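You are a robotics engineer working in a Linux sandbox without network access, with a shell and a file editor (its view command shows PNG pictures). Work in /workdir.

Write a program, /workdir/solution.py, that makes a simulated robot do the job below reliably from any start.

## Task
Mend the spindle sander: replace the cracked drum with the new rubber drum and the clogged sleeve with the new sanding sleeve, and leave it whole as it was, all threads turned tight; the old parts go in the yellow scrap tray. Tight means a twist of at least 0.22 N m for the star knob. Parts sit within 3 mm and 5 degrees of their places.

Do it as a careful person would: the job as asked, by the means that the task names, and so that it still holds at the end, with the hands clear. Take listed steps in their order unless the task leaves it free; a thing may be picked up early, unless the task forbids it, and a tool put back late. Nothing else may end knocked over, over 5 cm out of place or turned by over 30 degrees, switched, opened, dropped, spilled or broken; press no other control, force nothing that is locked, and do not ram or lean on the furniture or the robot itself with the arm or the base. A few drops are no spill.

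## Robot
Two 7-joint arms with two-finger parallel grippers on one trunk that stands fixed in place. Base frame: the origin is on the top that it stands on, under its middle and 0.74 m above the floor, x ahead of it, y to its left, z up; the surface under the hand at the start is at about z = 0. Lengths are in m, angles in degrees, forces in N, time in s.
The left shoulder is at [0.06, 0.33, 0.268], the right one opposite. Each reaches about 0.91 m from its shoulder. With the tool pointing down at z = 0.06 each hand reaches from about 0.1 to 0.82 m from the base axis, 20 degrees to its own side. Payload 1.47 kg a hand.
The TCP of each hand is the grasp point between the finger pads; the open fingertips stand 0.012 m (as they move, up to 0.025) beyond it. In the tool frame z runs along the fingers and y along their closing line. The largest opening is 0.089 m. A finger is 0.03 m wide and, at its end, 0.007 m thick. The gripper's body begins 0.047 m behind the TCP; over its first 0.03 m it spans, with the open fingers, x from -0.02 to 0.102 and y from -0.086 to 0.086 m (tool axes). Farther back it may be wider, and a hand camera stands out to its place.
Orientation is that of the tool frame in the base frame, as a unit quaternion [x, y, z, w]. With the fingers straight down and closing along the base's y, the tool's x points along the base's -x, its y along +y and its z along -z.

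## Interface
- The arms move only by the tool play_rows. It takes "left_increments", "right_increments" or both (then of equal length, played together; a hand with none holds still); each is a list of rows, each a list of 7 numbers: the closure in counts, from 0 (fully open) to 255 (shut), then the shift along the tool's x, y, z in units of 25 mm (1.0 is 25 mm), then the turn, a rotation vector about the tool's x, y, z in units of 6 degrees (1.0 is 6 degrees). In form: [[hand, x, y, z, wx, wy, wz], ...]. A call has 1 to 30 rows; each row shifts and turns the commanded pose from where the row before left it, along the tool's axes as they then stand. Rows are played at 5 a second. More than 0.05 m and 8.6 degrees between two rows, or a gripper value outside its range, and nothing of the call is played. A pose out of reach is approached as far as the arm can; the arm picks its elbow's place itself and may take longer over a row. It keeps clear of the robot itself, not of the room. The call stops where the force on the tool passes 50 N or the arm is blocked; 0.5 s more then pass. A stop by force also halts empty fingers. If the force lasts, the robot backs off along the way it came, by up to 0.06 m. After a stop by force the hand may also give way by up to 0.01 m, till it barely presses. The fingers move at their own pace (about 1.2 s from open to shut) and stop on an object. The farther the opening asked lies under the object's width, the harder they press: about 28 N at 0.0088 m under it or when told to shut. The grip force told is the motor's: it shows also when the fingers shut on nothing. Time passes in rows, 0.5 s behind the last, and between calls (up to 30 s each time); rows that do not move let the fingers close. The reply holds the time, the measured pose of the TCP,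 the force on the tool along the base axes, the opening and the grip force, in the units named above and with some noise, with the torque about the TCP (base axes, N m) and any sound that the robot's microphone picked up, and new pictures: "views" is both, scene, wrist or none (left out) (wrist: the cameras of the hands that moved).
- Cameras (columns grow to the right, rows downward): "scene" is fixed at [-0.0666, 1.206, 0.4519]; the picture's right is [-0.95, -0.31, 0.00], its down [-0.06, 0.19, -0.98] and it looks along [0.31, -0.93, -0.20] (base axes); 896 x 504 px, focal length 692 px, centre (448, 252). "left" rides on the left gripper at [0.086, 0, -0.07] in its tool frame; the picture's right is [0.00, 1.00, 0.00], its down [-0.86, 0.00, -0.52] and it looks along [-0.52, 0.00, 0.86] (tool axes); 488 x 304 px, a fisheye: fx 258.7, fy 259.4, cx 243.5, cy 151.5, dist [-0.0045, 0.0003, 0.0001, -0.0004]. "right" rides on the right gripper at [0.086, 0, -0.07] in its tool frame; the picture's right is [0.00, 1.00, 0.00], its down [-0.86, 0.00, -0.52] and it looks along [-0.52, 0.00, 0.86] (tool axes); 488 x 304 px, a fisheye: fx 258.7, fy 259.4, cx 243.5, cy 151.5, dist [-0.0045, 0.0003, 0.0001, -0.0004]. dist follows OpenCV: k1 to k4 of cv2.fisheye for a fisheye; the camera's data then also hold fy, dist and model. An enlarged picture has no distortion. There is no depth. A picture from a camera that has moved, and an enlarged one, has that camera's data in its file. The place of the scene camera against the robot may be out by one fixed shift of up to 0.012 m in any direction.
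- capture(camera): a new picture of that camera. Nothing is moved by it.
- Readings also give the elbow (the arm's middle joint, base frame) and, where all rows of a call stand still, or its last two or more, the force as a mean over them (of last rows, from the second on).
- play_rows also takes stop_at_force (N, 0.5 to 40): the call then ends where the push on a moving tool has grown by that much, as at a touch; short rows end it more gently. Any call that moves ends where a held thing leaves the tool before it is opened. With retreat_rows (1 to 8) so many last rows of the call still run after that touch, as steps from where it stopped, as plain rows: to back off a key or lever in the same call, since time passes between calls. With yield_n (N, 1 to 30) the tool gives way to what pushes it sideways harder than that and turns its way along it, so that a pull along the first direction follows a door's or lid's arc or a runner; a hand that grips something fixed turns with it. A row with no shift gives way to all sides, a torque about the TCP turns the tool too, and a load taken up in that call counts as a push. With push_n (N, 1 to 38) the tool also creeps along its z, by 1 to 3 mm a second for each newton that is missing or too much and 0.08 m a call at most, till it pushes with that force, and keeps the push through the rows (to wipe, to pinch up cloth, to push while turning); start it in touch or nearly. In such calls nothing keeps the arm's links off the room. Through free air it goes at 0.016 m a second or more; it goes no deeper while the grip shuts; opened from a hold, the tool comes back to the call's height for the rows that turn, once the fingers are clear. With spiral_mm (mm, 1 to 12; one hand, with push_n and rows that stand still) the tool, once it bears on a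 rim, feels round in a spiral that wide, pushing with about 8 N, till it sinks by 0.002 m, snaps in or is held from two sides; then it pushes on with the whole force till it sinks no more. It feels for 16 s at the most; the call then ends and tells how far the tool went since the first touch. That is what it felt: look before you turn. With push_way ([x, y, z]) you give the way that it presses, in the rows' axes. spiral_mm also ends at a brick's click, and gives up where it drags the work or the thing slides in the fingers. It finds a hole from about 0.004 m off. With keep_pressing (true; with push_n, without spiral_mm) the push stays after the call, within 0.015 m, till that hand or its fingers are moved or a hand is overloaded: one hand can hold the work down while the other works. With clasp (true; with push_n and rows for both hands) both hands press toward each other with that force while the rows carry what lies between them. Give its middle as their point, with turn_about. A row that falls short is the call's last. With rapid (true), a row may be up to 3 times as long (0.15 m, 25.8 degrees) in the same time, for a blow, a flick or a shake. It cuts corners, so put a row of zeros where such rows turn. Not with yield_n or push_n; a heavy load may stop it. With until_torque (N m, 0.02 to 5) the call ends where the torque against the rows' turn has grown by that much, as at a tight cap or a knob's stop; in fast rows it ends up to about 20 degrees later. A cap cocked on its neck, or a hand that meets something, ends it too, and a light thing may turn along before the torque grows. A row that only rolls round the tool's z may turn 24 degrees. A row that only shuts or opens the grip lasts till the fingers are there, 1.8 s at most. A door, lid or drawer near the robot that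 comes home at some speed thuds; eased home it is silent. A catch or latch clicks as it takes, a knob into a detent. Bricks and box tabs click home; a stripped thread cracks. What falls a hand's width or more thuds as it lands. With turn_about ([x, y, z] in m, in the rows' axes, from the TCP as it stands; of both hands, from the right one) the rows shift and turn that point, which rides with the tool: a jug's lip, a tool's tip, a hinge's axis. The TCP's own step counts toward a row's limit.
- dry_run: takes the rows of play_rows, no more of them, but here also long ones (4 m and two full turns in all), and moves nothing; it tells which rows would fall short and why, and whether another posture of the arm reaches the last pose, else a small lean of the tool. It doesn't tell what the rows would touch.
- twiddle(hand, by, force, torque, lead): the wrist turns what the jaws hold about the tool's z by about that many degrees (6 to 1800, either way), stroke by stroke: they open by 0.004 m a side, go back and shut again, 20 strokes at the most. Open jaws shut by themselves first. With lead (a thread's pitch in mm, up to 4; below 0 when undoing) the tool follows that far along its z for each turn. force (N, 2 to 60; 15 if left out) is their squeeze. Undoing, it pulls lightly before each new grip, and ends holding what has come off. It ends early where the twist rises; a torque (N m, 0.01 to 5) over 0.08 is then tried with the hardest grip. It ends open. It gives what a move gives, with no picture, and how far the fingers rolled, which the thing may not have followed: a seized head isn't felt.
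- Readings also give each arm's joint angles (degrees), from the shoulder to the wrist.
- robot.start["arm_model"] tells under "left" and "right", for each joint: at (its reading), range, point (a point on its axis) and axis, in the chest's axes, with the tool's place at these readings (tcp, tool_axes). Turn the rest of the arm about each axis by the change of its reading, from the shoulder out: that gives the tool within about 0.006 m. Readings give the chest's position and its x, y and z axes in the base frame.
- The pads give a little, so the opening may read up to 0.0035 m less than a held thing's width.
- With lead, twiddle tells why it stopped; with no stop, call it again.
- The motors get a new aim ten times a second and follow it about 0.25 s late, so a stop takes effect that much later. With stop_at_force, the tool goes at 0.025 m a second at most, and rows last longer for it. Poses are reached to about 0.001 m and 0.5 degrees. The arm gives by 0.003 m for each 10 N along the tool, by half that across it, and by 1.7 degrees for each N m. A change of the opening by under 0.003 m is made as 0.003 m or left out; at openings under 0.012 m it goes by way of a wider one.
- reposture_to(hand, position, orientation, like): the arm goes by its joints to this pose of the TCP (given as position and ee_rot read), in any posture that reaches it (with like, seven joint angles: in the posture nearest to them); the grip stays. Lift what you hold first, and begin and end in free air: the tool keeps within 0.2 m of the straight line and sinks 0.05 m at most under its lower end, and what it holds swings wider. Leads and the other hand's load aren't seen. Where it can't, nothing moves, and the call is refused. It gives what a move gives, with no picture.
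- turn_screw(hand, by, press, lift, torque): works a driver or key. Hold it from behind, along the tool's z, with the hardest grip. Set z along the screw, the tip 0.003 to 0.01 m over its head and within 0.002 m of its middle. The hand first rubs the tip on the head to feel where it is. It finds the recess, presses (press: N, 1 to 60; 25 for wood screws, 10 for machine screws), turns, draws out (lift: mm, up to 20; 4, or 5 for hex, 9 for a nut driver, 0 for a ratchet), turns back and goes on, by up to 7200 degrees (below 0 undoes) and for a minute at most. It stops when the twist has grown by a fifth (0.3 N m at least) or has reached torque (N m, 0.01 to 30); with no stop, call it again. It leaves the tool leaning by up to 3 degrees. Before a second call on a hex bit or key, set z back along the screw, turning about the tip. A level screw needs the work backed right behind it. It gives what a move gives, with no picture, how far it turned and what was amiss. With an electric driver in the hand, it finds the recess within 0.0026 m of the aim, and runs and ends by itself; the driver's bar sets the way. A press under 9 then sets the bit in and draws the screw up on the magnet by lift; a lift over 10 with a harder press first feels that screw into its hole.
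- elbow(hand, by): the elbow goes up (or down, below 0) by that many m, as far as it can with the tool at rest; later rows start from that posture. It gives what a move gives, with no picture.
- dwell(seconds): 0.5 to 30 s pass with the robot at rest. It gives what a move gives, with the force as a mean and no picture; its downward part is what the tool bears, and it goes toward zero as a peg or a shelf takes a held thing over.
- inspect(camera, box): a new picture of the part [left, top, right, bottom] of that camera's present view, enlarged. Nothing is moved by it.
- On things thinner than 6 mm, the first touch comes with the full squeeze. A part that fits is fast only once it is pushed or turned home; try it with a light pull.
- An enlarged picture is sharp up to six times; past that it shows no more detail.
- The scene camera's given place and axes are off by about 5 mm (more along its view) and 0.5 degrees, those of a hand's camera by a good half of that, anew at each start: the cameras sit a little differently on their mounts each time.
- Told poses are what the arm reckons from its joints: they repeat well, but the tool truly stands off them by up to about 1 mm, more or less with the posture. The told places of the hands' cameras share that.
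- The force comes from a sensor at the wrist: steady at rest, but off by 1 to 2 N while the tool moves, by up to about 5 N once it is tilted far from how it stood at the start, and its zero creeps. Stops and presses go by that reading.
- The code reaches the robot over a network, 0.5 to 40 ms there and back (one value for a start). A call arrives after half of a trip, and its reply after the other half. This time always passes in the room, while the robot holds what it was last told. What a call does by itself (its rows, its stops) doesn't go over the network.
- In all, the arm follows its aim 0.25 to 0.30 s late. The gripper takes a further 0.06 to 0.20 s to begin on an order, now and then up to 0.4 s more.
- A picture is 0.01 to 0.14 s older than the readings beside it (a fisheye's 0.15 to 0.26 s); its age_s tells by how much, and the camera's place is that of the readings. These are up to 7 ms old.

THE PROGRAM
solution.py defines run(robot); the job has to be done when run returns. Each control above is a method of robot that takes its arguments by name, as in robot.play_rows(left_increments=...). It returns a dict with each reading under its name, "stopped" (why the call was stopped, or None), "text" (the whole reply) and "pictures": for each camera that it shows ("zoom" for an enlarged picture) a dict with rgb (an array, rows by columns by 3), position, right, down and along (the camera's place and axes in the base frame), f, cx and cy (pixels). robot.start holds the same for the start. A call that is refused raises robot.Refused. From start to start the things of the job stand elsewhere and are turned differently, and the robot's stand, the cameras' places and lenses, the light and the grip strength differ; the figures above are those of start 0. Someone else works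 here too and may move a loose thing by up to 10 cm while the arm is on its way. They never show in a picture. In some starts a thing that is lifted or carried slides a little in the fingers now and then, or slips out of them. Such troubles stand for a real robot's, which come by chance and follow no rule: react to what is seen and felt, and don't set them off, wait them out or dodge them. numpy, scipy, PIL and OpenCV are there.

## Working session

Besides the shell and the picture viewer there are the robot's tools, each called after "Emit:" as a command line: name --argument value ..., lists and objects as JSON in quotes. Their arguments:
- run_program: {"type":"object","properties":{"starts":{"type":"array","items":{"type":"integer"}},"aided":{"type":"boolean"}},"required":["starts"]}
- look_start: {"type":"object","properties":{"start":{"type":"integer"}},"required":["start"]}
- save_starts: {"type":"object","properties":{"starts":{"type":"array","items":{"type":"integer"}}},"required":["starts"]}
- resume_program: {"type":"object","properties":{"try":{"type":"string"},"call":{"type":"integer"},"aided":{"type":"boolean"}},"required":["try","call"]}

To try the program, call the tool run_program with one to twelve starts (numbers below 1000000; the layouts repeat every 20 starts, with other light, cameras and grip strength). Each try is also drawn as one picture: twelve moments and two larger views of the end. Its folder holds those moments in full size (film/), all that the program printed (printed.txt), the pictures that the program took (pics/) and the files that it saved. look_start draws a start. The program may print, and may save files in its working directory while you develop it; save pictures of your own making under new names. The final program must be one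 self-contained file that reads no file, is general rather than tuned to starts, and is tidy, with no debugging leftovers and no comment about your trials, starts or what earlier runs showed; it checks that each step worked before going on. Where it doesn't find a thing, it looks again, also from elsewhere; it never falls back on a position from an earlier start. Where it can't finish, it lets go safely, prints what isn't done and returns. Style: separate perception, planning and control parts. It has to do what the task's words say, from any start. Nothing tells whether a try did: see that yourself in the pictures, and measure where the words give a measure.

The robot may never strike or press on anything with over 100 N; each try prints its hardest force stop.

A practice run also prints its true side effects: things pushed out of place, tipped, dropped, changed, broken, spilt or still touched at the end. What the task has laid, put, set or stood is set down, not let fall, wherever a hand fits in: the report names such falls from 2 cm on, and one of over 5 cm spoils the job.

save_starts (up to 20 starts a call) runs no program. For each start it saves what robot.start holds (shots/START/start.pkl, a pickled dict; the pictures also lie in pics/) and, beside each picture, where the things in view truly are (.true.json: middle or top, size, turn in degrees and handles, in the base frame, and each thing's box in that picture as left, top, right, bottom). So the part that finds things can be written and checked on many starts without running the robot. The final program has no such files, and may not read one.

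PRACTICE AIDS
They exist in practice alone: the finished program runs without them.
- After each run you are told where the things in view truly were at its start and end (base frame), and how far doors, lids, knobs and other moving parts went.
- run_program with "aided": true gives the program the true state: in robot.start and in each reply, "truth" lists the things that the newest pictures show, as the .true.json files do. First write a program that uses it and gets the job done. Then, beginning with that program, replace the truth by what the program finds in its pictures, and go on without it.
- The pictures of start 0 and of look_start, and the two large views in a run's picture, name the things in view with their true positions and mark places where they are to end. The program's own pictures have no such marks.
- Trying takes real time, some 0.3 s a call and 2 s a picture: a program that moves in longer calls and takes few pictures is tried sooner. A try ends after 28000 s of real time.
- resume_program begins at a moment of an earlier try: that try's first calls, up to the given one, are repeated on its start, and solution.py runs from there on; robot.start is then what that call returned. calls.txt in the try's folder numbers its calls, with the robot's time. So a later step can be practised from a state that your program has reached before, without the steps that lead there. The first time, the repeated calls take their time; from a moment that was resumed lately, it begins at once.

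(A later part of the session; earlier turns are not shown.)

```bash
    def _row(self, shift=(0, 0, 0), turn=(0, 0, 0)):
        closure = np.clip(255 * (1 - self.asked / FULL_OPENING), 0, 255)
        return [float(value) for value in (closure, *np.divide(shift, 0.025), *np.divide(turn, 6))]

    def _rows(self, stances, step, turn):
        """Rows from the present aim through the stances. The wrist never goes round by the back."""
        rows, start = [], self.aim
        for end in stances:
            swing = (twist_of(self.side, end) - twist_of(self.side, start)
                     + wrap(easy_yaw(self.side, end.tcp) - easy_yaw(self.side, start.tcp)))
            rest = (start.rot.inv() * spin(-swing) * end.rot).as_rotvec(degrees=True)
            count = int(np.ceil(max(np.linalg.norm(end.tcp - start.tcp) / step,
                                    (abs(swing) + np.linalg.norm(rest)) / turn, 1e-6)))
            before = start.rot
            for k in range(1, count + 1):
                after = spin(swing * k / count) * start.rot * Rotation.from_rotvec(rest * k / count, degrees=True)
                rows.append(self._row(before.inv().apply(end.tcp - start.tcp) / count,
                                      (before.inv() * after).as_rotvec(degrees=True)))
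                before = after
            start = end
        return rows

    def _play(self, rows, **options):
        """Play rows. Returns whether they ran to their end."""
        for first in range(0, len(rows), 30):
            reply = self._read(self.robot.play_rows(**{self.side + "_increments": rows[first:first + 30]}, **options))
            if reply["stopped"] or any("out of reach" in key for key in reply):
                self.aim = self.stance
                return False
        return True

    def reaches(self, stances):
        rows = self._rows(stances, 0.25, 70)
        return "every row is in reach" in self.robot.dry_run(**{self.side + "_increments": rows[:30]})

    def move(self, *stances, step=0.03):
        """Move through free air and come to rest."""
        rows = self._rows(stances, step, 8) + [self._row()] * 2
        self.aim = stances[-1]
        if not self._play(rows):
            raise Trouble("the %s hand was stopped on its way" % self.side)

    def ease(self, stance, force, step=0.004):
        """Move slowly and stop at a touch. Returns whether the hand got there."""
        rows = self._rows([stance], step, 8)
        self.aim = stance
        return self._play(rows, stop_at_force=force)

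    def feel_in(self, force):
        """Press down and feel round in a small spiral for the way in."""
        way = [float(value) for value in self.aim.rot.inv().apply(-UP)]
        self._play([self._row()] * 5, push_n=force, spiral_mm=4, push_way=way)
        self.aim = self.stance

    def roll(self, degrees, **options):
        """Turn an upright tool about its own axis; positive is clockwise from above."""
        count = int(np.ceil(abs(degrees) / 24))
        self.aim = Stance(self.aim.tcp, self.aim.rot * spin(degrees))
        return self._play([self._row(turn=(0, 0, degrees / count))] * count, **options)

    def tighten(self, torque):
        """Screw on what is between the fingers. Returns whether the torque was reached."""
        reply = self._read(self.robot.twiddle(hand=self.side, by=720, force=30, torque=torque, lead=THREAD_PITCH * 1000))
        self.aim, self.asked = self.stance, self.opening
        return "torque asked for" in (reply["stopped"] or "")

    def grip(self, width):
        self.asked = min(width, FULL_OPENING)
        self._play([self._row()])

    def grips(self, width):
        """Whether the fingers press on something about that wide."""
        return self.squeeze > 3 and abs(self.opening - width) < 0.005

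    def swing_to(self, stance):
        """Go by the joints, high over the bench, into an easy posture."""
        if self.stance.tcp[2] < 0.37:
            self.move(Stance(at(self.aim.tcp, 0.38), self.aim.rot))
        sign = 1 if self.side == "right" else -1
        like = [sign * wrap(easy_yaw(self.side, stance.tcp) - 180), -15, 0, 110, 0, 85, -sign * twist_of(self.side, stance)]
        reply = self._read(self.robot.reposture_to(hand=self.side, position=stance.tcp.tolist(),
                                                   orientation=stance.rot.as_quat().tolist(),
                                                   like=[float(angle) for angle in like]))
        self.aim = self.stance if reply["stopped"] else stance
        self.move(stance)

    def _view(self, picture):
        return View(picture, self.stance.tcp, self.stance.rot, self.opening, self.mount)

    def first_view(self):
        return self._view(self.robot.start["pictures"][self.side])

    def look(self):
        return self._view(self.robot.capture(camera=self.side)["pictures"][self.side])

    def zoom(self, centres, radius):
        """An enlarged picture of what lies within a radius of the given points."""
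        right, down, along = self.stance.rot.apply(CAMERA_AXES)
        wide = self._view(dict(self.robot.start["pictures"][self.side], right=right, down=down, along=along))
        pixels = wide.project(np.reshape(centres, (-1, 1, 3)) + radius * np.array([right, -right, down, -down]))
        low, high = pixels.min((0, 1)), pixels.max((0, 1))
        size = np.array(wide.rgb.shape[1::-1])
        side = int(np.clip((high - low).max(), 60, size.min()))
        corner = np.clip((low + high - side) / 2, 0, size - side).astype(int).tolist()
        box = corner + [value + side for value in corner]
        return self._view(self.robot.inspect(camera=self.side, box=box)["pictures"]["zoom"])


E
cat > e_job.py <<'E'
# ======================================================================================
# The job
# ======================================================================================

STROKE = 240.0  # a whole number of the knob's lobes
TIGHT = 0.4  # N m; well over the 0.22 asked for
ATTEMPTS = 8  # for each part's way from one place to the next


class Job:
    def __init__(self, robot):
        self.robot, self.scene = robot, Scene()
        self.hands = {side: Hand(robot, side) for side in ARM_BASES}
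        self.hand = None  # the one at work; the other is parked
        self.last_seen = {}  # where each part was, to begin a search there

    # ---------------------------------------------------------------- getting about

    def use(self, side):
        """Put one hand to work, with the other out of its way."""
        if self.hand is not self.hands[side]:
            other = "left" if side == "right" else "right"
            self.hands[other].swing_to(parking(other))
            self.hand = self.hands[side]
            self.hand.swing_to(lookouts(side)[0])

    def route(self, goal):
        hand = self.hand
        return self.scene.route(hand.side, hand.aim, goal, hand.asked, hand.held)

    def travel(self, goal):
        self.hand.move(*self.route(goal))

    def first_in_reach(self, stances, down=0.0):
        """The first of the stances that the arm can reach from above, with a little to spare."""
        for stance in stances[:60]:
            inward = spin(easy_yaw(self.hand.side, stance.tcp)).apply([0.006, 0, -down])
            if self.hand.reaches(self.route(raised(stance, 0.03)) + [stance, Stance(stance.tcp + inward, stance.rot)]):
                return stance
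        return None

    # ---------------------------------------------------------------- looking

    def look(self):
        view = self.hand.look()
        self.scene.relief.carve(view)
        return view

    def views_from_above(self):
        """Wide pictures from one lookout after another, by the hand at work and then by the other."""
        for side in sorted(self.hands, key=lambda side: self.hands[side] is not self.hand):
            self.use(side)
            for stance in lookouts(side):
                way = [Stance(at(self.hand.aim.tcp, stance.tcp[2]), self.hand.aim.rot), stance]
                if self.hand.reaches(way):
                    self.hand.move(*way)
                    yield self.look()

    def survey(self):
        """Find the sander, the tray and the new parts."""
        scene, views = self.scene, [hand.first_view() for hand in self.hands.values()]
        for view in views:
            scene.relief.carve(view)
        self.use("right")
        for count, view in enumerate(self.views_from_above(), 1):
            views.append(view)
            scene.spindle, scene.tray = find_ring(views), find_tray(views)
            if count >= 2 and scene.spindle is not None and scene.tray is not None:
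                break
        else:
            raise Trouble("the sander or the tray is nowhere to be seen")
        scene.table = find_table(views, scene.spindle)
        for part in (OLD_DRUM, OLD_SLEEVE, WASHER, KNOB):
            scene.poses[part] = upright(at(scene.spindle, part.seat))
        for part in (NEW_DRUM, NEW_SLEEVE):
            if not self.spot(part, views[-1], thorough=False):
                self.search(part)

    def calibrate(self):
        """Look at the red ring from several sides, for the camera's mount and the spindle's exact place."""
        hand, scene = self.hand, self.scene
        for _ in range(2):
            if hand.spindle is not None:
                return
            views, yaw = [], easy_yaw(hand.side, scene.spindle)
            for z, twist in ((0.33, -90), (0.33, 90), (0.25, 90), (0.25, 0), (0.25, -90)):
                self.travel(Stance(at(scene.spindle, z), downward(yaw + twist)))
                views.append(hand.zoom(at(scene.spindle, TABLE_Z), RING_RADIUS + 0.02))
                if z > 0.3:
                    self.look()
            result = calibrate_on_ring(views, scene.spindle)
            if result and result[2] < 0.0005:
                hand.mount, hand.spindle = result[:2]
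                self.move_spindle(hand.spindle)
        if hand.spindle is None:
            raise Trouble("the spindle's ring could not be measured")

    def move_spindle(self, place):
        scene = self.scene
        for part, pose in scene.poses.items():
            if scene.on_spindle(pose):
                scene.poses[part] = Pose(at(place, pose.centre[2]), pose.frame)
        scene.spindle = place

    def examine(self, part, pose, off):
        """Fit a part to an enlarged picture of where it should be. Returns its pose and match."""
        view = self.hand.zoom(pose.centre, np.hypot(part.radius, part.half) + 0.008 + off)
        if self.scene.on_spindle(pose):
            pose, quality = refine_on_spindle(view, part, pose, self.hand.spindle is not None)
        else:
            pose, quality = refine_resting(view, part, pose, off)
        return pose, quality if colour_share(view, part, pose) > 0.5 else 0.0

    def confirm(self, part, expected, off=0.004):
        """Look closely at where a part should be, and note where it is. Raises if it isn't there."""
        self.scene.poses.pop(part, None)
        self.last_seen[part] = expected.centre
        pose, quality = self.examine(part, expected, off)
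        if quality < SURE:
            raise Trouble("the %s is not where it was expected" % part.name)
        self.scene.poses[part] = pose
        return pose

    def spot(self, part, view, thorough=True):
        """Seek a part in the wide picture just taken. Returns whether it was found."""
        scene, best = self.scene, (None, 0.0)
        for fallen in (False, True)[:1 + thorough]:
            guesses = suggest_poses(view, part, scene.supports(0.005 if fallen else 0.004), fallen)
            if thorough and not fallen:
                guesses += suggest_on_spindle(view, part, scene.spindle)
            taken = [pose.centre for pose in scene.poses.values() if not scene.on_spindle(pose)]
            guesses = [pose for pose, _ in sorted(guesses, key=lambda guess: -guess[1])
                       if all(np.linalg.norm(pose.centre - centre) > 0.02 for centre in taken)]
            for guess in guesses[:3]:
                best = max(best, self.examine(part, guess, 0.002), key=lambda fit: fit[1])
                if best[1] > CERTAIN:
                    break
            if best[1] > CERTAIN:
                break
        if best[1] > SURE + 0.05:
            scene.poses[part] = best[0]
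        return part in scene.poses

    def search(self, part):
        """Look for a part round where it last was, then all over the bench."""
        hand = self.hand
        if part in self.last_seen:
            place = self.last_seen[part]
            for twist in sorted((-100, 0, 100), key=lambda twist: abs(twist - twist_of(hand.side, hand.aim))):
                stance = Stance(at(place, self.scene.floor(place) + 0.22), downward(easy_yaw(hand.side, place) + twist))
                if hand.reaches(self.route(stance)):
                    self.travel(stance)
                    if self.spot(part, self.look()):
                        return
        if not any(self.spot(part, view) for view in self.views_from_above()):
            raise Trouble("the %s is nowhere to be seen" % part.name)

    def check_hold(self):
        """Make sure that the part is still in the fingers."""
        hand = self.hand
        if not hand.grips(hand.held.part.width) and not hand.grips(2 * hand.held.part.radius):
            part, hand.held = hand.held.part, None
            self.last_seen[part] = hand.stance.tcp
            raise Trouble("the %s has left the fingers" % part.name)

    def look_at_load(self, *also):
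        """Measure how the part sits in the fingers now. Returns the picture."""
        hand = self.hand
        self.check_hold()
        part, pose = hand.held.part, out_of_tool(hand.held.pose, hand.stance)
        ends = [pose.centre + sign * part.half * pose.frame[:, 2] for sign in (1, -1)]
        view = hand.zoom(ends + list(also), 0.04 if also else 0.03)
        pose, quality = refine_held(view, part, pose)
        if quality > SURE:
            hand.held = Held(part, into_tool(pose, hand.stance))
        return view

    # ---------------------------------------------------------------- taking and putting

    def choose_grasp(self, part):
        """Put a hand to work that can take the part, and return the stance for it."""
        scene, place = self.scene, self.scene.poses[part].centre
        if not within(scene.table, place):
            sides = sorted(self.hands, key=lambda side: apart(place, ARM_BASES[side]))
        elif part in (NEW_DRUM, NEW_SLEEVE):
            sides = sorted(self.hands, key=lambda side: self.hands[side] is not self.hand)
        else:
            sides = ["right", "left"]
        for side in sides:
            self.use(side)
            self.calibrate()
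            self.move_spindle(self.hand.spindle)
            self.hand.grip(open_width(part, scene.poses[part]))
            stance = self.first_in_reach(scene.grasps(side, part))
            if stance:
                return stance
        raise Trouble("no hand can get at the %s" % part.name)

    def reach_round(self, part):
        """Bring open fingers round a part, looking at it again on the way down."""
        stance = self.choose_grasp(part)
        hand, scene = self.hand, self.scene
        planned = pose = scene.poses[part]
        for gap, off in ((0.05, 0.006), (0.012, 0.002)):
            top = max(pose.centre[2] + depth_below_centre(part, -pose.frame), STUD_TOP_Z * scene.on_spindle(pose))
            hover = Stance(at(stance.tcp, top + gap + 0.027), stance.rot)
            self.travel(hover) if pose is planned else hand.move(hover, step=0.015)
            pose = self.confirm(part, pose, off)
            if apart(pose.centre, planned.centre) > 0.015:
                raise Trouble("the %s has been moved" % part.name)
            stance = scene.grasp(part, pose, aligned(stance.rot, part, pose))
        hand.move(Stance(at(stance.tcp, hover.tcp[2]), stance.rot))
        if not hand.ease(stance, 4) and hand.stance.tcp[2] > stance.tcp[2] + 0.002:
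            del scene.poses[part]
            raise Trouble("the fingers met something beside the %s" % part.name)
        return pose

    def close_on(self, part, pose):
        hand, width = self.hand, grasp_width(part, pose)
        hand.grip(width - part.squeeze)
        self.scene.poses.pop(part, None)
        in_tool = into_tool(pose, hand.stance)
        hand.held = Held(part, Pose(in_tool.centre * [1, 0, 1], in_tool.frame))
        self.check_hold()

    def take(self, part):
        pose = self.reach_round(part)
        hand, on_spindle = self.hand, self.scene.on_spindle(pose)
        if part is KNOB and on_spindle:
            self.unscrew(pose)
        else:
            self.close_on(part, pose)
        foot = out_of_tool(hand.held.pose, hand.aim).centre[2] - part.half
        lifted = hand.ease(raised(hand.aim, max(STUD_TOP_Z + 0.008 - foot, 0.01) if on_spindle else 0.01), 15, 0.005)
        self.check_hold()
        if not lifted:
            raise Trouble("the %s does not come free" % part.name)

    def let_go(self):
        """Open, rise clear and see that the part stands where it was put."""
        hand = self.hand
        part, pose = hand.held.part, out_of_tool(hand.held.pose, hand.stance)
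        hand.grip(hand.opening + 0.018)
        hand.held, self.last_seen[part] = None, pose.centre
        hand.move(raised(hand.aim, 0.06), step=0.012)
        if tilt_of(part, pose) < 25:
            height = pose.centre[2] if self.scene.on_spindle(pose) else self.scene.floor(pose.centre) + part.half
            self.confirm(part, upright(at(pose.centre, height), bearing_of(pose.frame[:, 0])))

    def set_down(self, box, floor_z):
        """Stand the held part on a free spot of the sander's table or of the tray."""
        hand = self.hand
        stance = self.first_in_reach(self.scene.set_downs(hand.side, hand.held, box, floor_z), 0.005)
        if stance is None:
            raise Trouble("there is no spot for the %s" % hand.held.part.name)
        spot, yaw = out_of_tool(hand.held.pose, stance).centre, yaw_of(stance.rot)
        self.travel(raised(stance, 0.06 if box is self.scene.tray else 0.025))
        self.look_at_load()
        if box is self.scene.tray:
            self.check_tray()
        stance = stance_over(hand.held, downward(yaw, np.clip(righting_lean(hand.held), -55, 60)), spot, floor_z)
        hand.move(Stance(at(stance.tcp, hand.aim.tcp[2]), stance.rot))
        if hand.ease(raised(stance, 0.006), 4, 0.005):
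            hand.ease(raised(stance, -0.012), 3, 0.002)
        self.check_hold()
        if hand.stance.tcp[2] > stance.tcp[2] + 0.012:
            raise Trouble("something is in the way under the %s" % hand.held.part.name)
        self.let_go()

    def check_tray(self):
        """Make sure that the tray is still under the hand."""
        tray, quality = fit_box([self.look()], "yellow", TRAY_RIM_Z, self.scene.tray, 0.015, 8.0)
        if quality < 0.25 or apart(tray.centre, self.scene.tray.centre) > 0.012:
            self.find_tray_again()
            raise Trouble("the tray has been moved")

    def find_tray_again(self):
        hand, place = self.hand, self.scene.tray.centre
        for twist in (0, 90, -90):
            stance = Stance(at(place, 0.33), downward(easy_yaw(hand.side, place) + twist, lean_of(hand.aim.rot)))
            if hand.reaches(self.route(stance)):
                self.travel(stance)
                tray = find_tray([self.look()])
                if tray:
                    self.scene.tray = tray
                    return

    def line_up(self):
        """Hold the part upright just over the stud, by what the camera shows of both."""
        hand, scene = self.hand, self.scene
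        part = hand.held.part
        stance = self.first_in_reach(scene.fittings(hand.side, hand.held), STUD_TOP_Z + 0.01 - part.seat + part.half)
        if stance is None:
            raise Trouble("the %s cannot be brought over the spindle" % part.name)
        self.travel(raised(stance, 0.012))
        for _ in range(4):
            view = self.look_at_load(at(scene.spindle, TABLE_Z))
            place = ring_middle(view, hand.spindle)
            rot = downward(yaw_of(stance.rot), righting_lean(hand.held))
            stance = stance_over(hand.held, rot, hand.spindle if place is None else place, STUD_TOP_Z + 0.008)
            error = max(apart(stance.tcp, hand.aim.tcp) / 0.001, abs(lean_of(rot) - lean_of(hand.aim.rot)))
            hand.move(stance, step=0.01)
            if error < 1.5:
                break

    def lower_on(self, height, force):
        """Lower the held part along the spindle till it rests with its centre at a height."""
        hand = self.hand

        def left_to_go():
            return out_of_tool(hand.held.pose, hand.stance).centre[2] - height

        for attempt in range(3):
            if attempt:
                hand.feel_in(8)
                self.check_hold()
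            if left_to_go() < 0.008 or hand.ease(raised(hand.aim, 0.006 - left_to_go()), force):
                hand.ease(raised(hand.aim, -0.004 - left_to_go()), 4, 0.002)
            self.check_hold()
            if left_to_go() < 0.002:
                return
        raise Trouble("the %s does not go down the spindle" % hand.held.part.name)

    def fit(self):
        """Slide the held part onto the spindle; the knob is screwed on."""
        part = self.hand.held.part
        self.line_up()
        if part is KNOB:
            self.screw_on()
        else:
            self.lower_on(part.seat, 8 if part.reversible else 4)
            self.let_go()

    # ---------------------------------------------------------------- the star knob

    def holds_fast(self):
        """Pull lightly on what the fingers hold. Returns whether it resists."""
        hand, stance = self.hand, self.hand.aim
        if hand.ease(raised(stance, 0.004), 4, 0.002):
            return False
        hand.move(stance)
        return True

    def unscrew(self, pose):
        """Turn the knob off stroke by stroke; it ends free in the fingers."""
        hand, height = self.hand, pose.centre[2]
        yaw = easy_yaw(hand.side, hand.spindle)
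        yaw += wrap(bearing_of(pose.frame[:, 0]) - yaw, 60)
        hand.grip(KNOB.width + 0.012)
        hand.move(Stance(hand.aim.tcp, downward(yaw)))
        hand.roll(STROKE / 2)
        for _ in range(16):
            hand.grip(KNOB.width - KNOB.squeeze)
            if not hand.grips(KNOB.width):
                del self.scene.poses[KNOB]
                raise Trouble("the fingers found no knob to turn")
            hand.roll(-STROKE)
            height = min(height + THREAD_PITCH * STROKE / 360, KNOB_LOOSE_Z)
            hand.move(Stance(at(hand.spindle, height + KNOB.reach), downward(yaw + STROKE / 2)))
            if not self.holds_fast():
                del self.scene.poses[KNOB]
                hand.held = Held(KNOB, into_tool(upright(hand.aim.tcp - KNOB.reach * UP, yaw), hand.aim))
                return
            hand.grip(KNOB.width + 0.012)
            hand.roll(STROKE)
        raise Trouble("the star knob does not come off")

    def screw_on(self):
        """Start the held knob on its thread, run it down and tighten it."""
        hand = self.hand
        self.lower_on(KNOB_LOOSE_Z, 4)
        self.start_thread()
        self.let_go()
        self.run_down()

    def start_thread(self):
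        """Turn the held knob about the stud, back first, till the thread has caught it."""
        hand, pivot = self.hand, at(self.hand.spindle, 0.0)
        start, twist = hand.aim, twist_of(hand.side, hand.aim)

        def turned(angle, sunk):
            return Stance(pivot + spin(angle).apply(start.tcp - pivot) - sunk * UP, spin(angle) * start.rot)

        back, forth = MAX_TWIST - twist, -MAX_TWIST - twist
        hand.move(*[turned(angle, 0.0003) for angle in np.linspace(0, back, 7)])
        hand.move(*[turned(angle, 0.0005 + (back - angle) / 360 * THREAD_PITCH) for angle in np.linspace(back, forth, 13)])
        self.check_hold()
        if not self.holds_fast():
            raise Trouble("the star knob has not caught its thread")

    def run_down(self):
        """Screw the knob down from where it sits on the stud, and tighten it."""
        hand, pose = self.hand, self.reach_round(KNOB)
        height, yaw = pose.centre[2], yaw_of(self.hand.aim.rot)
        del self.scene.poses[KNOB]
        for _ in range(16):
            hand.grip(KNOB.width + 0.012)
            hand.move(Stance(at(hand.spindle, height + KNOB.reach), hand.aim.rot))
            hand.roll(wrap(yaw_of(hand.aim.rot) - yaw) - STROKE / 2)
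            hand.grip(KNOB.width - KNOB.squeeze)
            if not hand.grips(KNOB.width):
                raise Trouble("the fingers found no knob to turn")
            height = max(height - THREAD_PITCH * STROKE / 360, KNOB.seat)
            if not hand.roll(STROKE, until_torque=0.1):
                break
        self.tight = any(hand.tighten(TIGHT) for _ in range(4))
        hand.grip(KNOB.width + 0.022)
        hand.move(Stance(at(hand.spindle, hand.aim.tcp[2] + 0.05), hand.aim.rot), step=0.012)
        self.confirm(KNOB, upright(at(hand.spindle, KNOB.seat)))

    # ---------------------------------------------------------------- the whole

    def recover(self):
        """After a step that failed: rise clear, and stand any held part on the sander's table."""
        hand = self.hand
        if hand.held:
            hand.ease(raised(hand.aim, 0.002), 15)
            self.check_hold()
            pose = out_of_tool(hand.held.pose, hand.aim)
            if self.scene.on_spindle(pose):
                if not hand.ease(raised(hand.aim, max(STUD_TOP_Z + 0.008 + hand.held.part.half - pose.centre[2], 0.002)), 15):
                    self.check_hold()
                    self.let_go()
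                    return
            self.set_down(self.scene.table, TABLE_Z)
        else:
            hand.grip(max(hand.asked, hand.opening + 0.01))
            hand.ease(raised(hand.aim, 0.05), 15, 0.005)

    def bring(self, part, is_there, put, sides=("left", "right")):
        """Take a part and put it, till it is seen to be there.

        A part that has fallen over, or that the wrong hand had to fetch, is first stood on the table.
        """
        scene = self.scene
        for _ in range(ATTEMPTS):
            if part not in scene.poses:
                self.search(part)
            if is_there(scene.poses[part]):
                return
            try:
                self.take(part)
                if abs(righting_lean(self.hand.held)) > 25 or self.hand.side not in sides:
                    self.set_down(scene.table, TABLE_Z)
                else:
                    put()
            except (Trouble, self.robot.Refused) as trouble:
                print("Trying again:", trouble)
                for _ in range(3):
                    try:
                        self.recover()
                        break
                    except (Trouble, self.robot.Refused) as further:
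                        print("Trying again:", further)
        if part not in scene.poses or not is_there(scene.poses[part]):
            raise Trouble("the %s could not be put in its place" % part.name)

    def lay_aside(self, part):
        scene = self.scene
        self.bring(part, lambda pose: not scene.on_spindle(pose), lambda: self.set_down(scene.table, TABLE_Z))

    def scrap(self, part):
        scene = self.scene
        self.bring(part, scene.in_tray, lambda: self.set_down(scene.tray, TRAY_FLOOR_Z), ["right"])

    def mount(self, part):
        self.bring(part, lambda pose: self.scene.is_seated(part, pose), self.fit)

    def steps(self):
        return [("find the sander, the tray and the new parts", self.survey),
                ("take off the star knob", lambda: self.lay_aside(KNOB)),
                ("take off the clamp washer", lambda: self.lay_aside(WASHER)),
                ("put the clogged sleeve in the tray", lambda: self.scrap(OLD_SLEEVE)),
                ("put the cracked drum in the tray", lambda: self.scrap(OLD_DRUM)),
                ("fit the new rubber drum", lambda: self.mount(NEW_DRUM)),
                ("fit the new sanding sleeve", lambda: self.mount(NEW_SLEEVE)),
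                ("refit the clamp washer", lambda: self.mount(WASHER)),
                ("screw the star knob on tight", lambda: self.mount(KNOB))]


def run(robot):
    job = Job(robot)
    for name, step in job.steps():
        print(name)
        step()
    job.hand.move(raised(job.hand.aim, 0.08))
E
python3 - <<'E'
a=open('a_head.py').read()
a=a.replace("THREAD_PITCH = 0.00125\n","THREAD_PITCH = 0.00125\nKNOB_LOOSE_Z = 0.196  # the height of the knob's centre when it sits on the thread's start\n")
open('a_head.py','w').write(a)
b=open('b_see.py').read()
b=b.replace("class View:","SURE, CERTAIN = 0.4, 0.55  # matches from which a part counts as seen, and as seen beyond doubt\n\n\nclass View:",1)
b=b.replace('''def refine_held(''','''def refine_on_spindle(view, part, pose, calibrated):
    """Fit a part that is on the spindle, at about the given height."""
    play = 0.0004 if calibrated else 0.003
    return refine(view, part, pose, np.diag([play, play, 0.002]), [20 * UP] if part.lobed else [])


def refine_held(''')
b=b.replace('''def level_grid(''','''def suggest_on_spindle(view, part, spindle):
    """The likeliest pose of a part on the spindle, at its seat or above, as a list of one or none."""
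    heights = np.arange(part.seat, STUD_TOP_Z + part.half + 0.002, 0.002)
    poses = [Pose(at(spindle, z), frame) for z in heights for frame in resting_frames(part, False)]
    scores = match(view, part, *map(np.array, zip(*poses)), 0.8)
    pose = poses[scores.argmax()]
    return [(pose, scores.max())] if scores.max() > 0.25 and colour_share(view, part, pose) > 0.35 else []


def level_grid(''')
b=b.replace('''def calibrate_on_ring(''','''def ring_middle(view, guess):
    """The ring's middle from one enlarged picture, or None if too little of it shows."""
    edge = ring_edge(view, guess)
    if len(edge) < 45:
        return None
    points = view.onto_level(edge, TABLE_Z)
    return least_squares(lambda middle: (apart(points, middle) - RING_RADIUS) / 0.0003, guess, x_scale=1e-3,
                         loss="soft_l1").x


def calibrate_on_ring(''')
open('b_see.py','w').write(b)
c=open('c_plan.py').read()
c=c.replace('''def finger_points(''','''def aligned(rot, part, pose):
    """The tool turned a little, so that the pads meet two pairs of lobes or the sides of a lying part."""
    if 25 < tilt_of(part, pose) < 155:
        return spin(wrap(bearing_of(pose.frame[:, 2]) - yaw_of(rot), 180)) * rot
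    return spin(wrap(bearing_of(pose.frame[:, 0]) - yaw_of(rot), 60)) * rot if part.lobed else rot


def finger_points(''')
open('c_plan.py','w').write(c)
E
cd /workdir; cat > exp/t7.py <<'E'
from t1 import *
import collections
R=collections.defaultdict(list)
for run in RUNS:
    D=load(run); M=mounts(D)
    for d in D:
        if d['kind']!='zoom': continue
        S=M[d['cam']][6:8]
        if d['tag'].startswith('held') and apart(d['pose'][0],S)<0.02:
            m=ring_middle(mk(d,M),S); R['ring '+d['tag']].append('None' if m is None else '%.1f'%(1000*apart(m,S)))
        if d['tag'].endswith(' on') or d['n']==32:
            nm=d['tag'][:-3]; part=PARTS[{'knob':'star knob','ca':'star knob','washer':'clamp washer','old sleeve':'clogged sleeve','old drum':'cracked drum'}.get(nm,nm)]
            v=mk(d,M); z=d['truth'][part.name]['centre'][2]; p,q=refine_on_spindle(v,part,upright(at(S,z)),True)
            R[d['tag']].append('%.1f/%.1f/%.2f/%.1f'%(1000*(p.centre[2]-z),1000*apart(p.centre,S),q,colour_share(v,part,p)))
for k,v in R.items(): print(k,*v)
E
python3 exp/t7.py
```

```text
calib 0.1/0.5/0.67/1.0 -0.2/0.8/0.67/1.0 0.3/0.4/0.65/1.0 -0.4/0.5/0.64/1.0 0.4/0.6/0.69/1.0 0.1/0.5/0.64/1.0 -0.3/0.4/0.65/1.0 -0.1/0.6/0.66/1.0
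ring held knob 0.3 0.2 0.1 0.3 0.2 0.3 0.4 0.1
washer on 0.8/0.1/0.56/1.0 0.1/0.4/0.53/1.0 1.5/0.6/0.61/1.0 0.3/0.5/0.56/1.0 -0.4/0.6/0.52/1.0 1.2/0.7/0.61/1.0 0.8/0.1/0.62/1.0 0.9/0.4/0.51/1.0
ring held washer 0.2 0.2 0.1 0.2 0.2 0.1 0.1 0.2
old sleeve on 0.3/0.6/0.73/1.0 0.4/0.8/0.71/1.0 0.6/0.2/0.72/1.0 0.5/0.5/0.73/1.0 0.5/0.6/0.74/1.0 0.4/0.8/0.70/1.0 0.5/0.4/0.72/1.0 1.2/0.9/0.73/1.0
ring held old sleeve 0.2 0.2 0.1 0.1 0.0 0.2 0.3 0.1
old drum on 0.7/0.2/0.55/1.0 -0.6/0.6/0.54/0.9 0.5/0.3/0.57/1.0 0.1/0.3/0.57/1.0 0.4/0.4/0.58/1.0 1.1/0.8/0.52/1.0 0.4/0.1/0.51/1.0 0.7/0.4/0.56/1.0
ring held old drum 0.1 0.1 0.3 0.1 0.2 0.2 0.3 0.2
ring held new rubber drum 0.2 0.3 0.2 0.3 0.3 0.1 0.3
new rubber drum on -0.3/0.6/0.69/1.0 0.5/0.4/0.64/1.0 -0.4/0.7/0.66/1.0 -1.2/0.2/0.68/1.0 -1.1/0.5/0.68/1.0 -0.2/0.2/0.69/1.0 -0.3/0.2/0.68/1.0
ring held new sanding sleeve 0.1 0.0 0.0 0.2 0.4 0.4 0.3
new sanding sleeve on 0.2/0.7/0.80/1.0 -0.2/0.6/0.76/1.0 0.4/0.5/0.78/1.0 -0.2/0.8/0.77/1.0 -0.2/0.7/0.77/1.0 0.0/1.1/0.78/1.0 0.1/0.1/0.74/1.0
ring held clamp washer 0.2 0.1 0.1 0.2 0.0 0.1 0.3
clamp washer on 0.1/0.2/0.52/1.0 0.4/0.7/0.50/1.0 1.4/1.0/0.60/1.0 0.4/0.8/0.58/1.0 0.1/0.8/0.49/1.0 0.5/0.6/0.60/1.0 0.5/0.6/0.61/1.0
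ring held star knob 0.2 0.2 0.2 0.2 0.2 0.1 0.4
knob on 0.4/0.6/0.67/1.0 0.7/0.8/0.63/1.0 1.2/0.8/0.67/1.0 0.6/0.7/0.64/1.0 1.0/0.6/0.66/1.0 1.1/1.1/0.65/1.0 1.1/0.7/0.66/1.0
```

```bash
cd /workdir; ls; wc -l prog/*; cat prog/a_head.py
```

```text
__pycache__
ds.py
exp
lib0.py
mont.py
pics
prog
runs
shots
solution.py
src
start0
tbl.py
  132 prog/a_head.py
  431 prog/b_see.py
  232 prog/c_plan.py
  132 prog/d_ctl.py
  486 prog/e_job.py
 1413 total
"""Mend the spindle sander: swap its drum and sleeve, then refit the washer and the star knob.

The file has five parts: the things, perception, planning, control and the job.
Lengths are in m and angles in degrees; places are in the robot's base frame.
"""
from collections import namedtuple

import cv2
import numpy as np
from scipy.optimize import least_squares
from scipy.spatial.transform import Rotation

# ======================================================================================
# The things
# ======================================================================================

UP = np.array([0.0, 0.0, 1.0])

ARM_BASES = {"left": np.array([0.06, 0.33]), "right": np.array([0.06, -0.33])}
FULL_OPENING = 0.0888
CAMERA_PLACE = np.array([0.086, 0.0, -0.07])  # in the tool frame
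CAMERA_AXES = np.array([[0.0, 1.0, 0.0], [-0.856, 0.0, -0.517], [-0.517, 0.0, 0.856]])

WORK_AREA = ((-0.06, 0.70), (-0.62, 0.62))  # the x and y ranges in which things are sought
TABLE_Z = 0.100  # the sander's own table
TABLE_HALF = np.array([0.09, 0.115])
RING_RADIUS = 0.042  # the red insert round the spindle
STUD_TOP_Z = 0.185
THREAD_PITCH = 0.00125
KNOB_LOOSE_Z = 0.196  # the height of the knob's centre when it sits on the thread's start
TRAY_HALF = np.array([0.075, 0.09])
TRAY_FLOOR_Z, TRAY_RIM_Z = 0.004, 0.035

Pose = namedtuple("Pose", "centre frame")  # the frame's third column is the part's axis
Box = namedtuple("Box", "centre yaw half")  # a level rectangle


class Trouble(Exception):
    """A step did not work."""


class Part:
    """A part that is round about one axis. Heights are along that axis, from its centre.

    barrels: (radius, low, high) of the cylinders that it is made of; the fingers take the last.
    rims: (radius, height) of the circular edges that show in pictures.
    seat: the height of its centre in the whole sander.
    reach: how far above its centre the TCP takes it.
    squeeze: how far under its width the fingers are told to close.
    """

    def __init__(self, name, colour, barrels, rims, seat, reach, squeeze, lobed=False, soft=False):
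        self.name, self.colour, self.barrels, self.rims = name, colour, barrels, rims
        self.seat, self.reach, self.squeeze, self.lobed, self.soft = seat, reach, squeeze, lobed, soft
        self.half = barrels[-1][2]
        self.radius = max(barrel[0] for barrel in barrels)
        self.width = 2 * barrels[-1][0]
        self.reversible = len(barrels) == 1


def make_drum(name, colour, soft=False):
    rims = [(radius, sign * height) for sign in (1, -1) for radius, height in ((0.0189, 0.0293), (0.0063, 0.0293))]
    return Part(name, colour, [(0.019, -0.03, 0.03)], rims, 0.134, 0.027, 0.008, soft=soft)


def make_sleeve(name, colour):
    rims = [(radius, sign * 0.0296) for sign in (1, -1) for radius in (0.0217, 0.0194)]
    return Part(name, colour, [(0.0217, -0.0295, 0.0295)], rims, 0.1335, 0.027, 0.005)


OLD_DRUM, NEW_DRUM = make_drum("cracked drum", "grey"), make_drum("new rubber drum", "black", soft=True)
OLD_SLEEVE, NEW_SLEEVE = make_sleeve("clogged sleeve", "tan"), make_sleeve("new sanding sleeve", "red")
WASHER = Part("clamp washer", "steel", [(0.022, -0.006, -0.003), (0.014, -0.003, 0.006)],
              [(0.022, -0.006), (0.022, -0.003), (0.014, 0.006), (0.0043, 0.006), (0.0043, -0.006)],
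              0.170, 0.0235, 0.012)
KNOB = Part("star knob", "black", [(0.01, -0.013, -0.001), (0.0195, -0.001, 0.013)],
            [(0.01, -0.013)], 0.189, 0.020, 0.010, lobed=True)


def wrap(angle, period=360.0):
    return (angle + period / 2) % period - period / 2


def spin(yaw):
    return Rotation.from_euler("z", yaw, degrees=True)


def bearing_of(vector):
    return np.degrees(np.arctan2(vector[1], vector[0]))


def at(place, z):
    return np.array([place[0], place[1], z], float)


def apart(a, b):
    """The level distance between two places."""
    return np.linalg.norm(np.asarray(a)[..., :2] - np.asarray(b)[..., :2], axis=-1)


def upright(centre, yaw=0.0):
    return Pose(np.asarray(centre, float), spin(yaw).as_matrix())


def tilt_of(part, pose):
    """How far the part's axis is from the way that it stands in the sander."""
    rise = abs(pose.frame[2, 2]) if part.reversible else pose.frame[2, 2]
    return np.degrees(np.arccos(np.clip(rise, -1, 1)))


def depth_below_centre(part, frame):
    """How far the part's lowest point lies under its centre."""
    rise = frame[2, 2]
    level = np.sqrt(max(0.0, 1 - rise ** 2))
    return max(radius * level - height * rise for radius, *ends in part.barrels for height in ends)


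def fingertip(opening):
    """How far the fingertips stand beyond the TCP."""
    return np.interp(opening, [0.03, 0.044, 0.054, 0.068, FULL_OPENING], [0.025, 0.024, 0.0225, 0.0195, 0.0125])


def grid_of(*ranges):
    """All points of the grid that the given coordinate lists span."""
    return np.stack(np.meshgrid(*ranges, indexing="ij"), -1).reshape(-1, len(ranges))


def within(box, points, margin=0.0):
    local = (np.asarray(points)[..., :2] - box.centre) @ spin(box.yaw).as_matrix()[:2, :2]
    return np.all(np.abs(local) <= box.half + margin, axis=-1)
```

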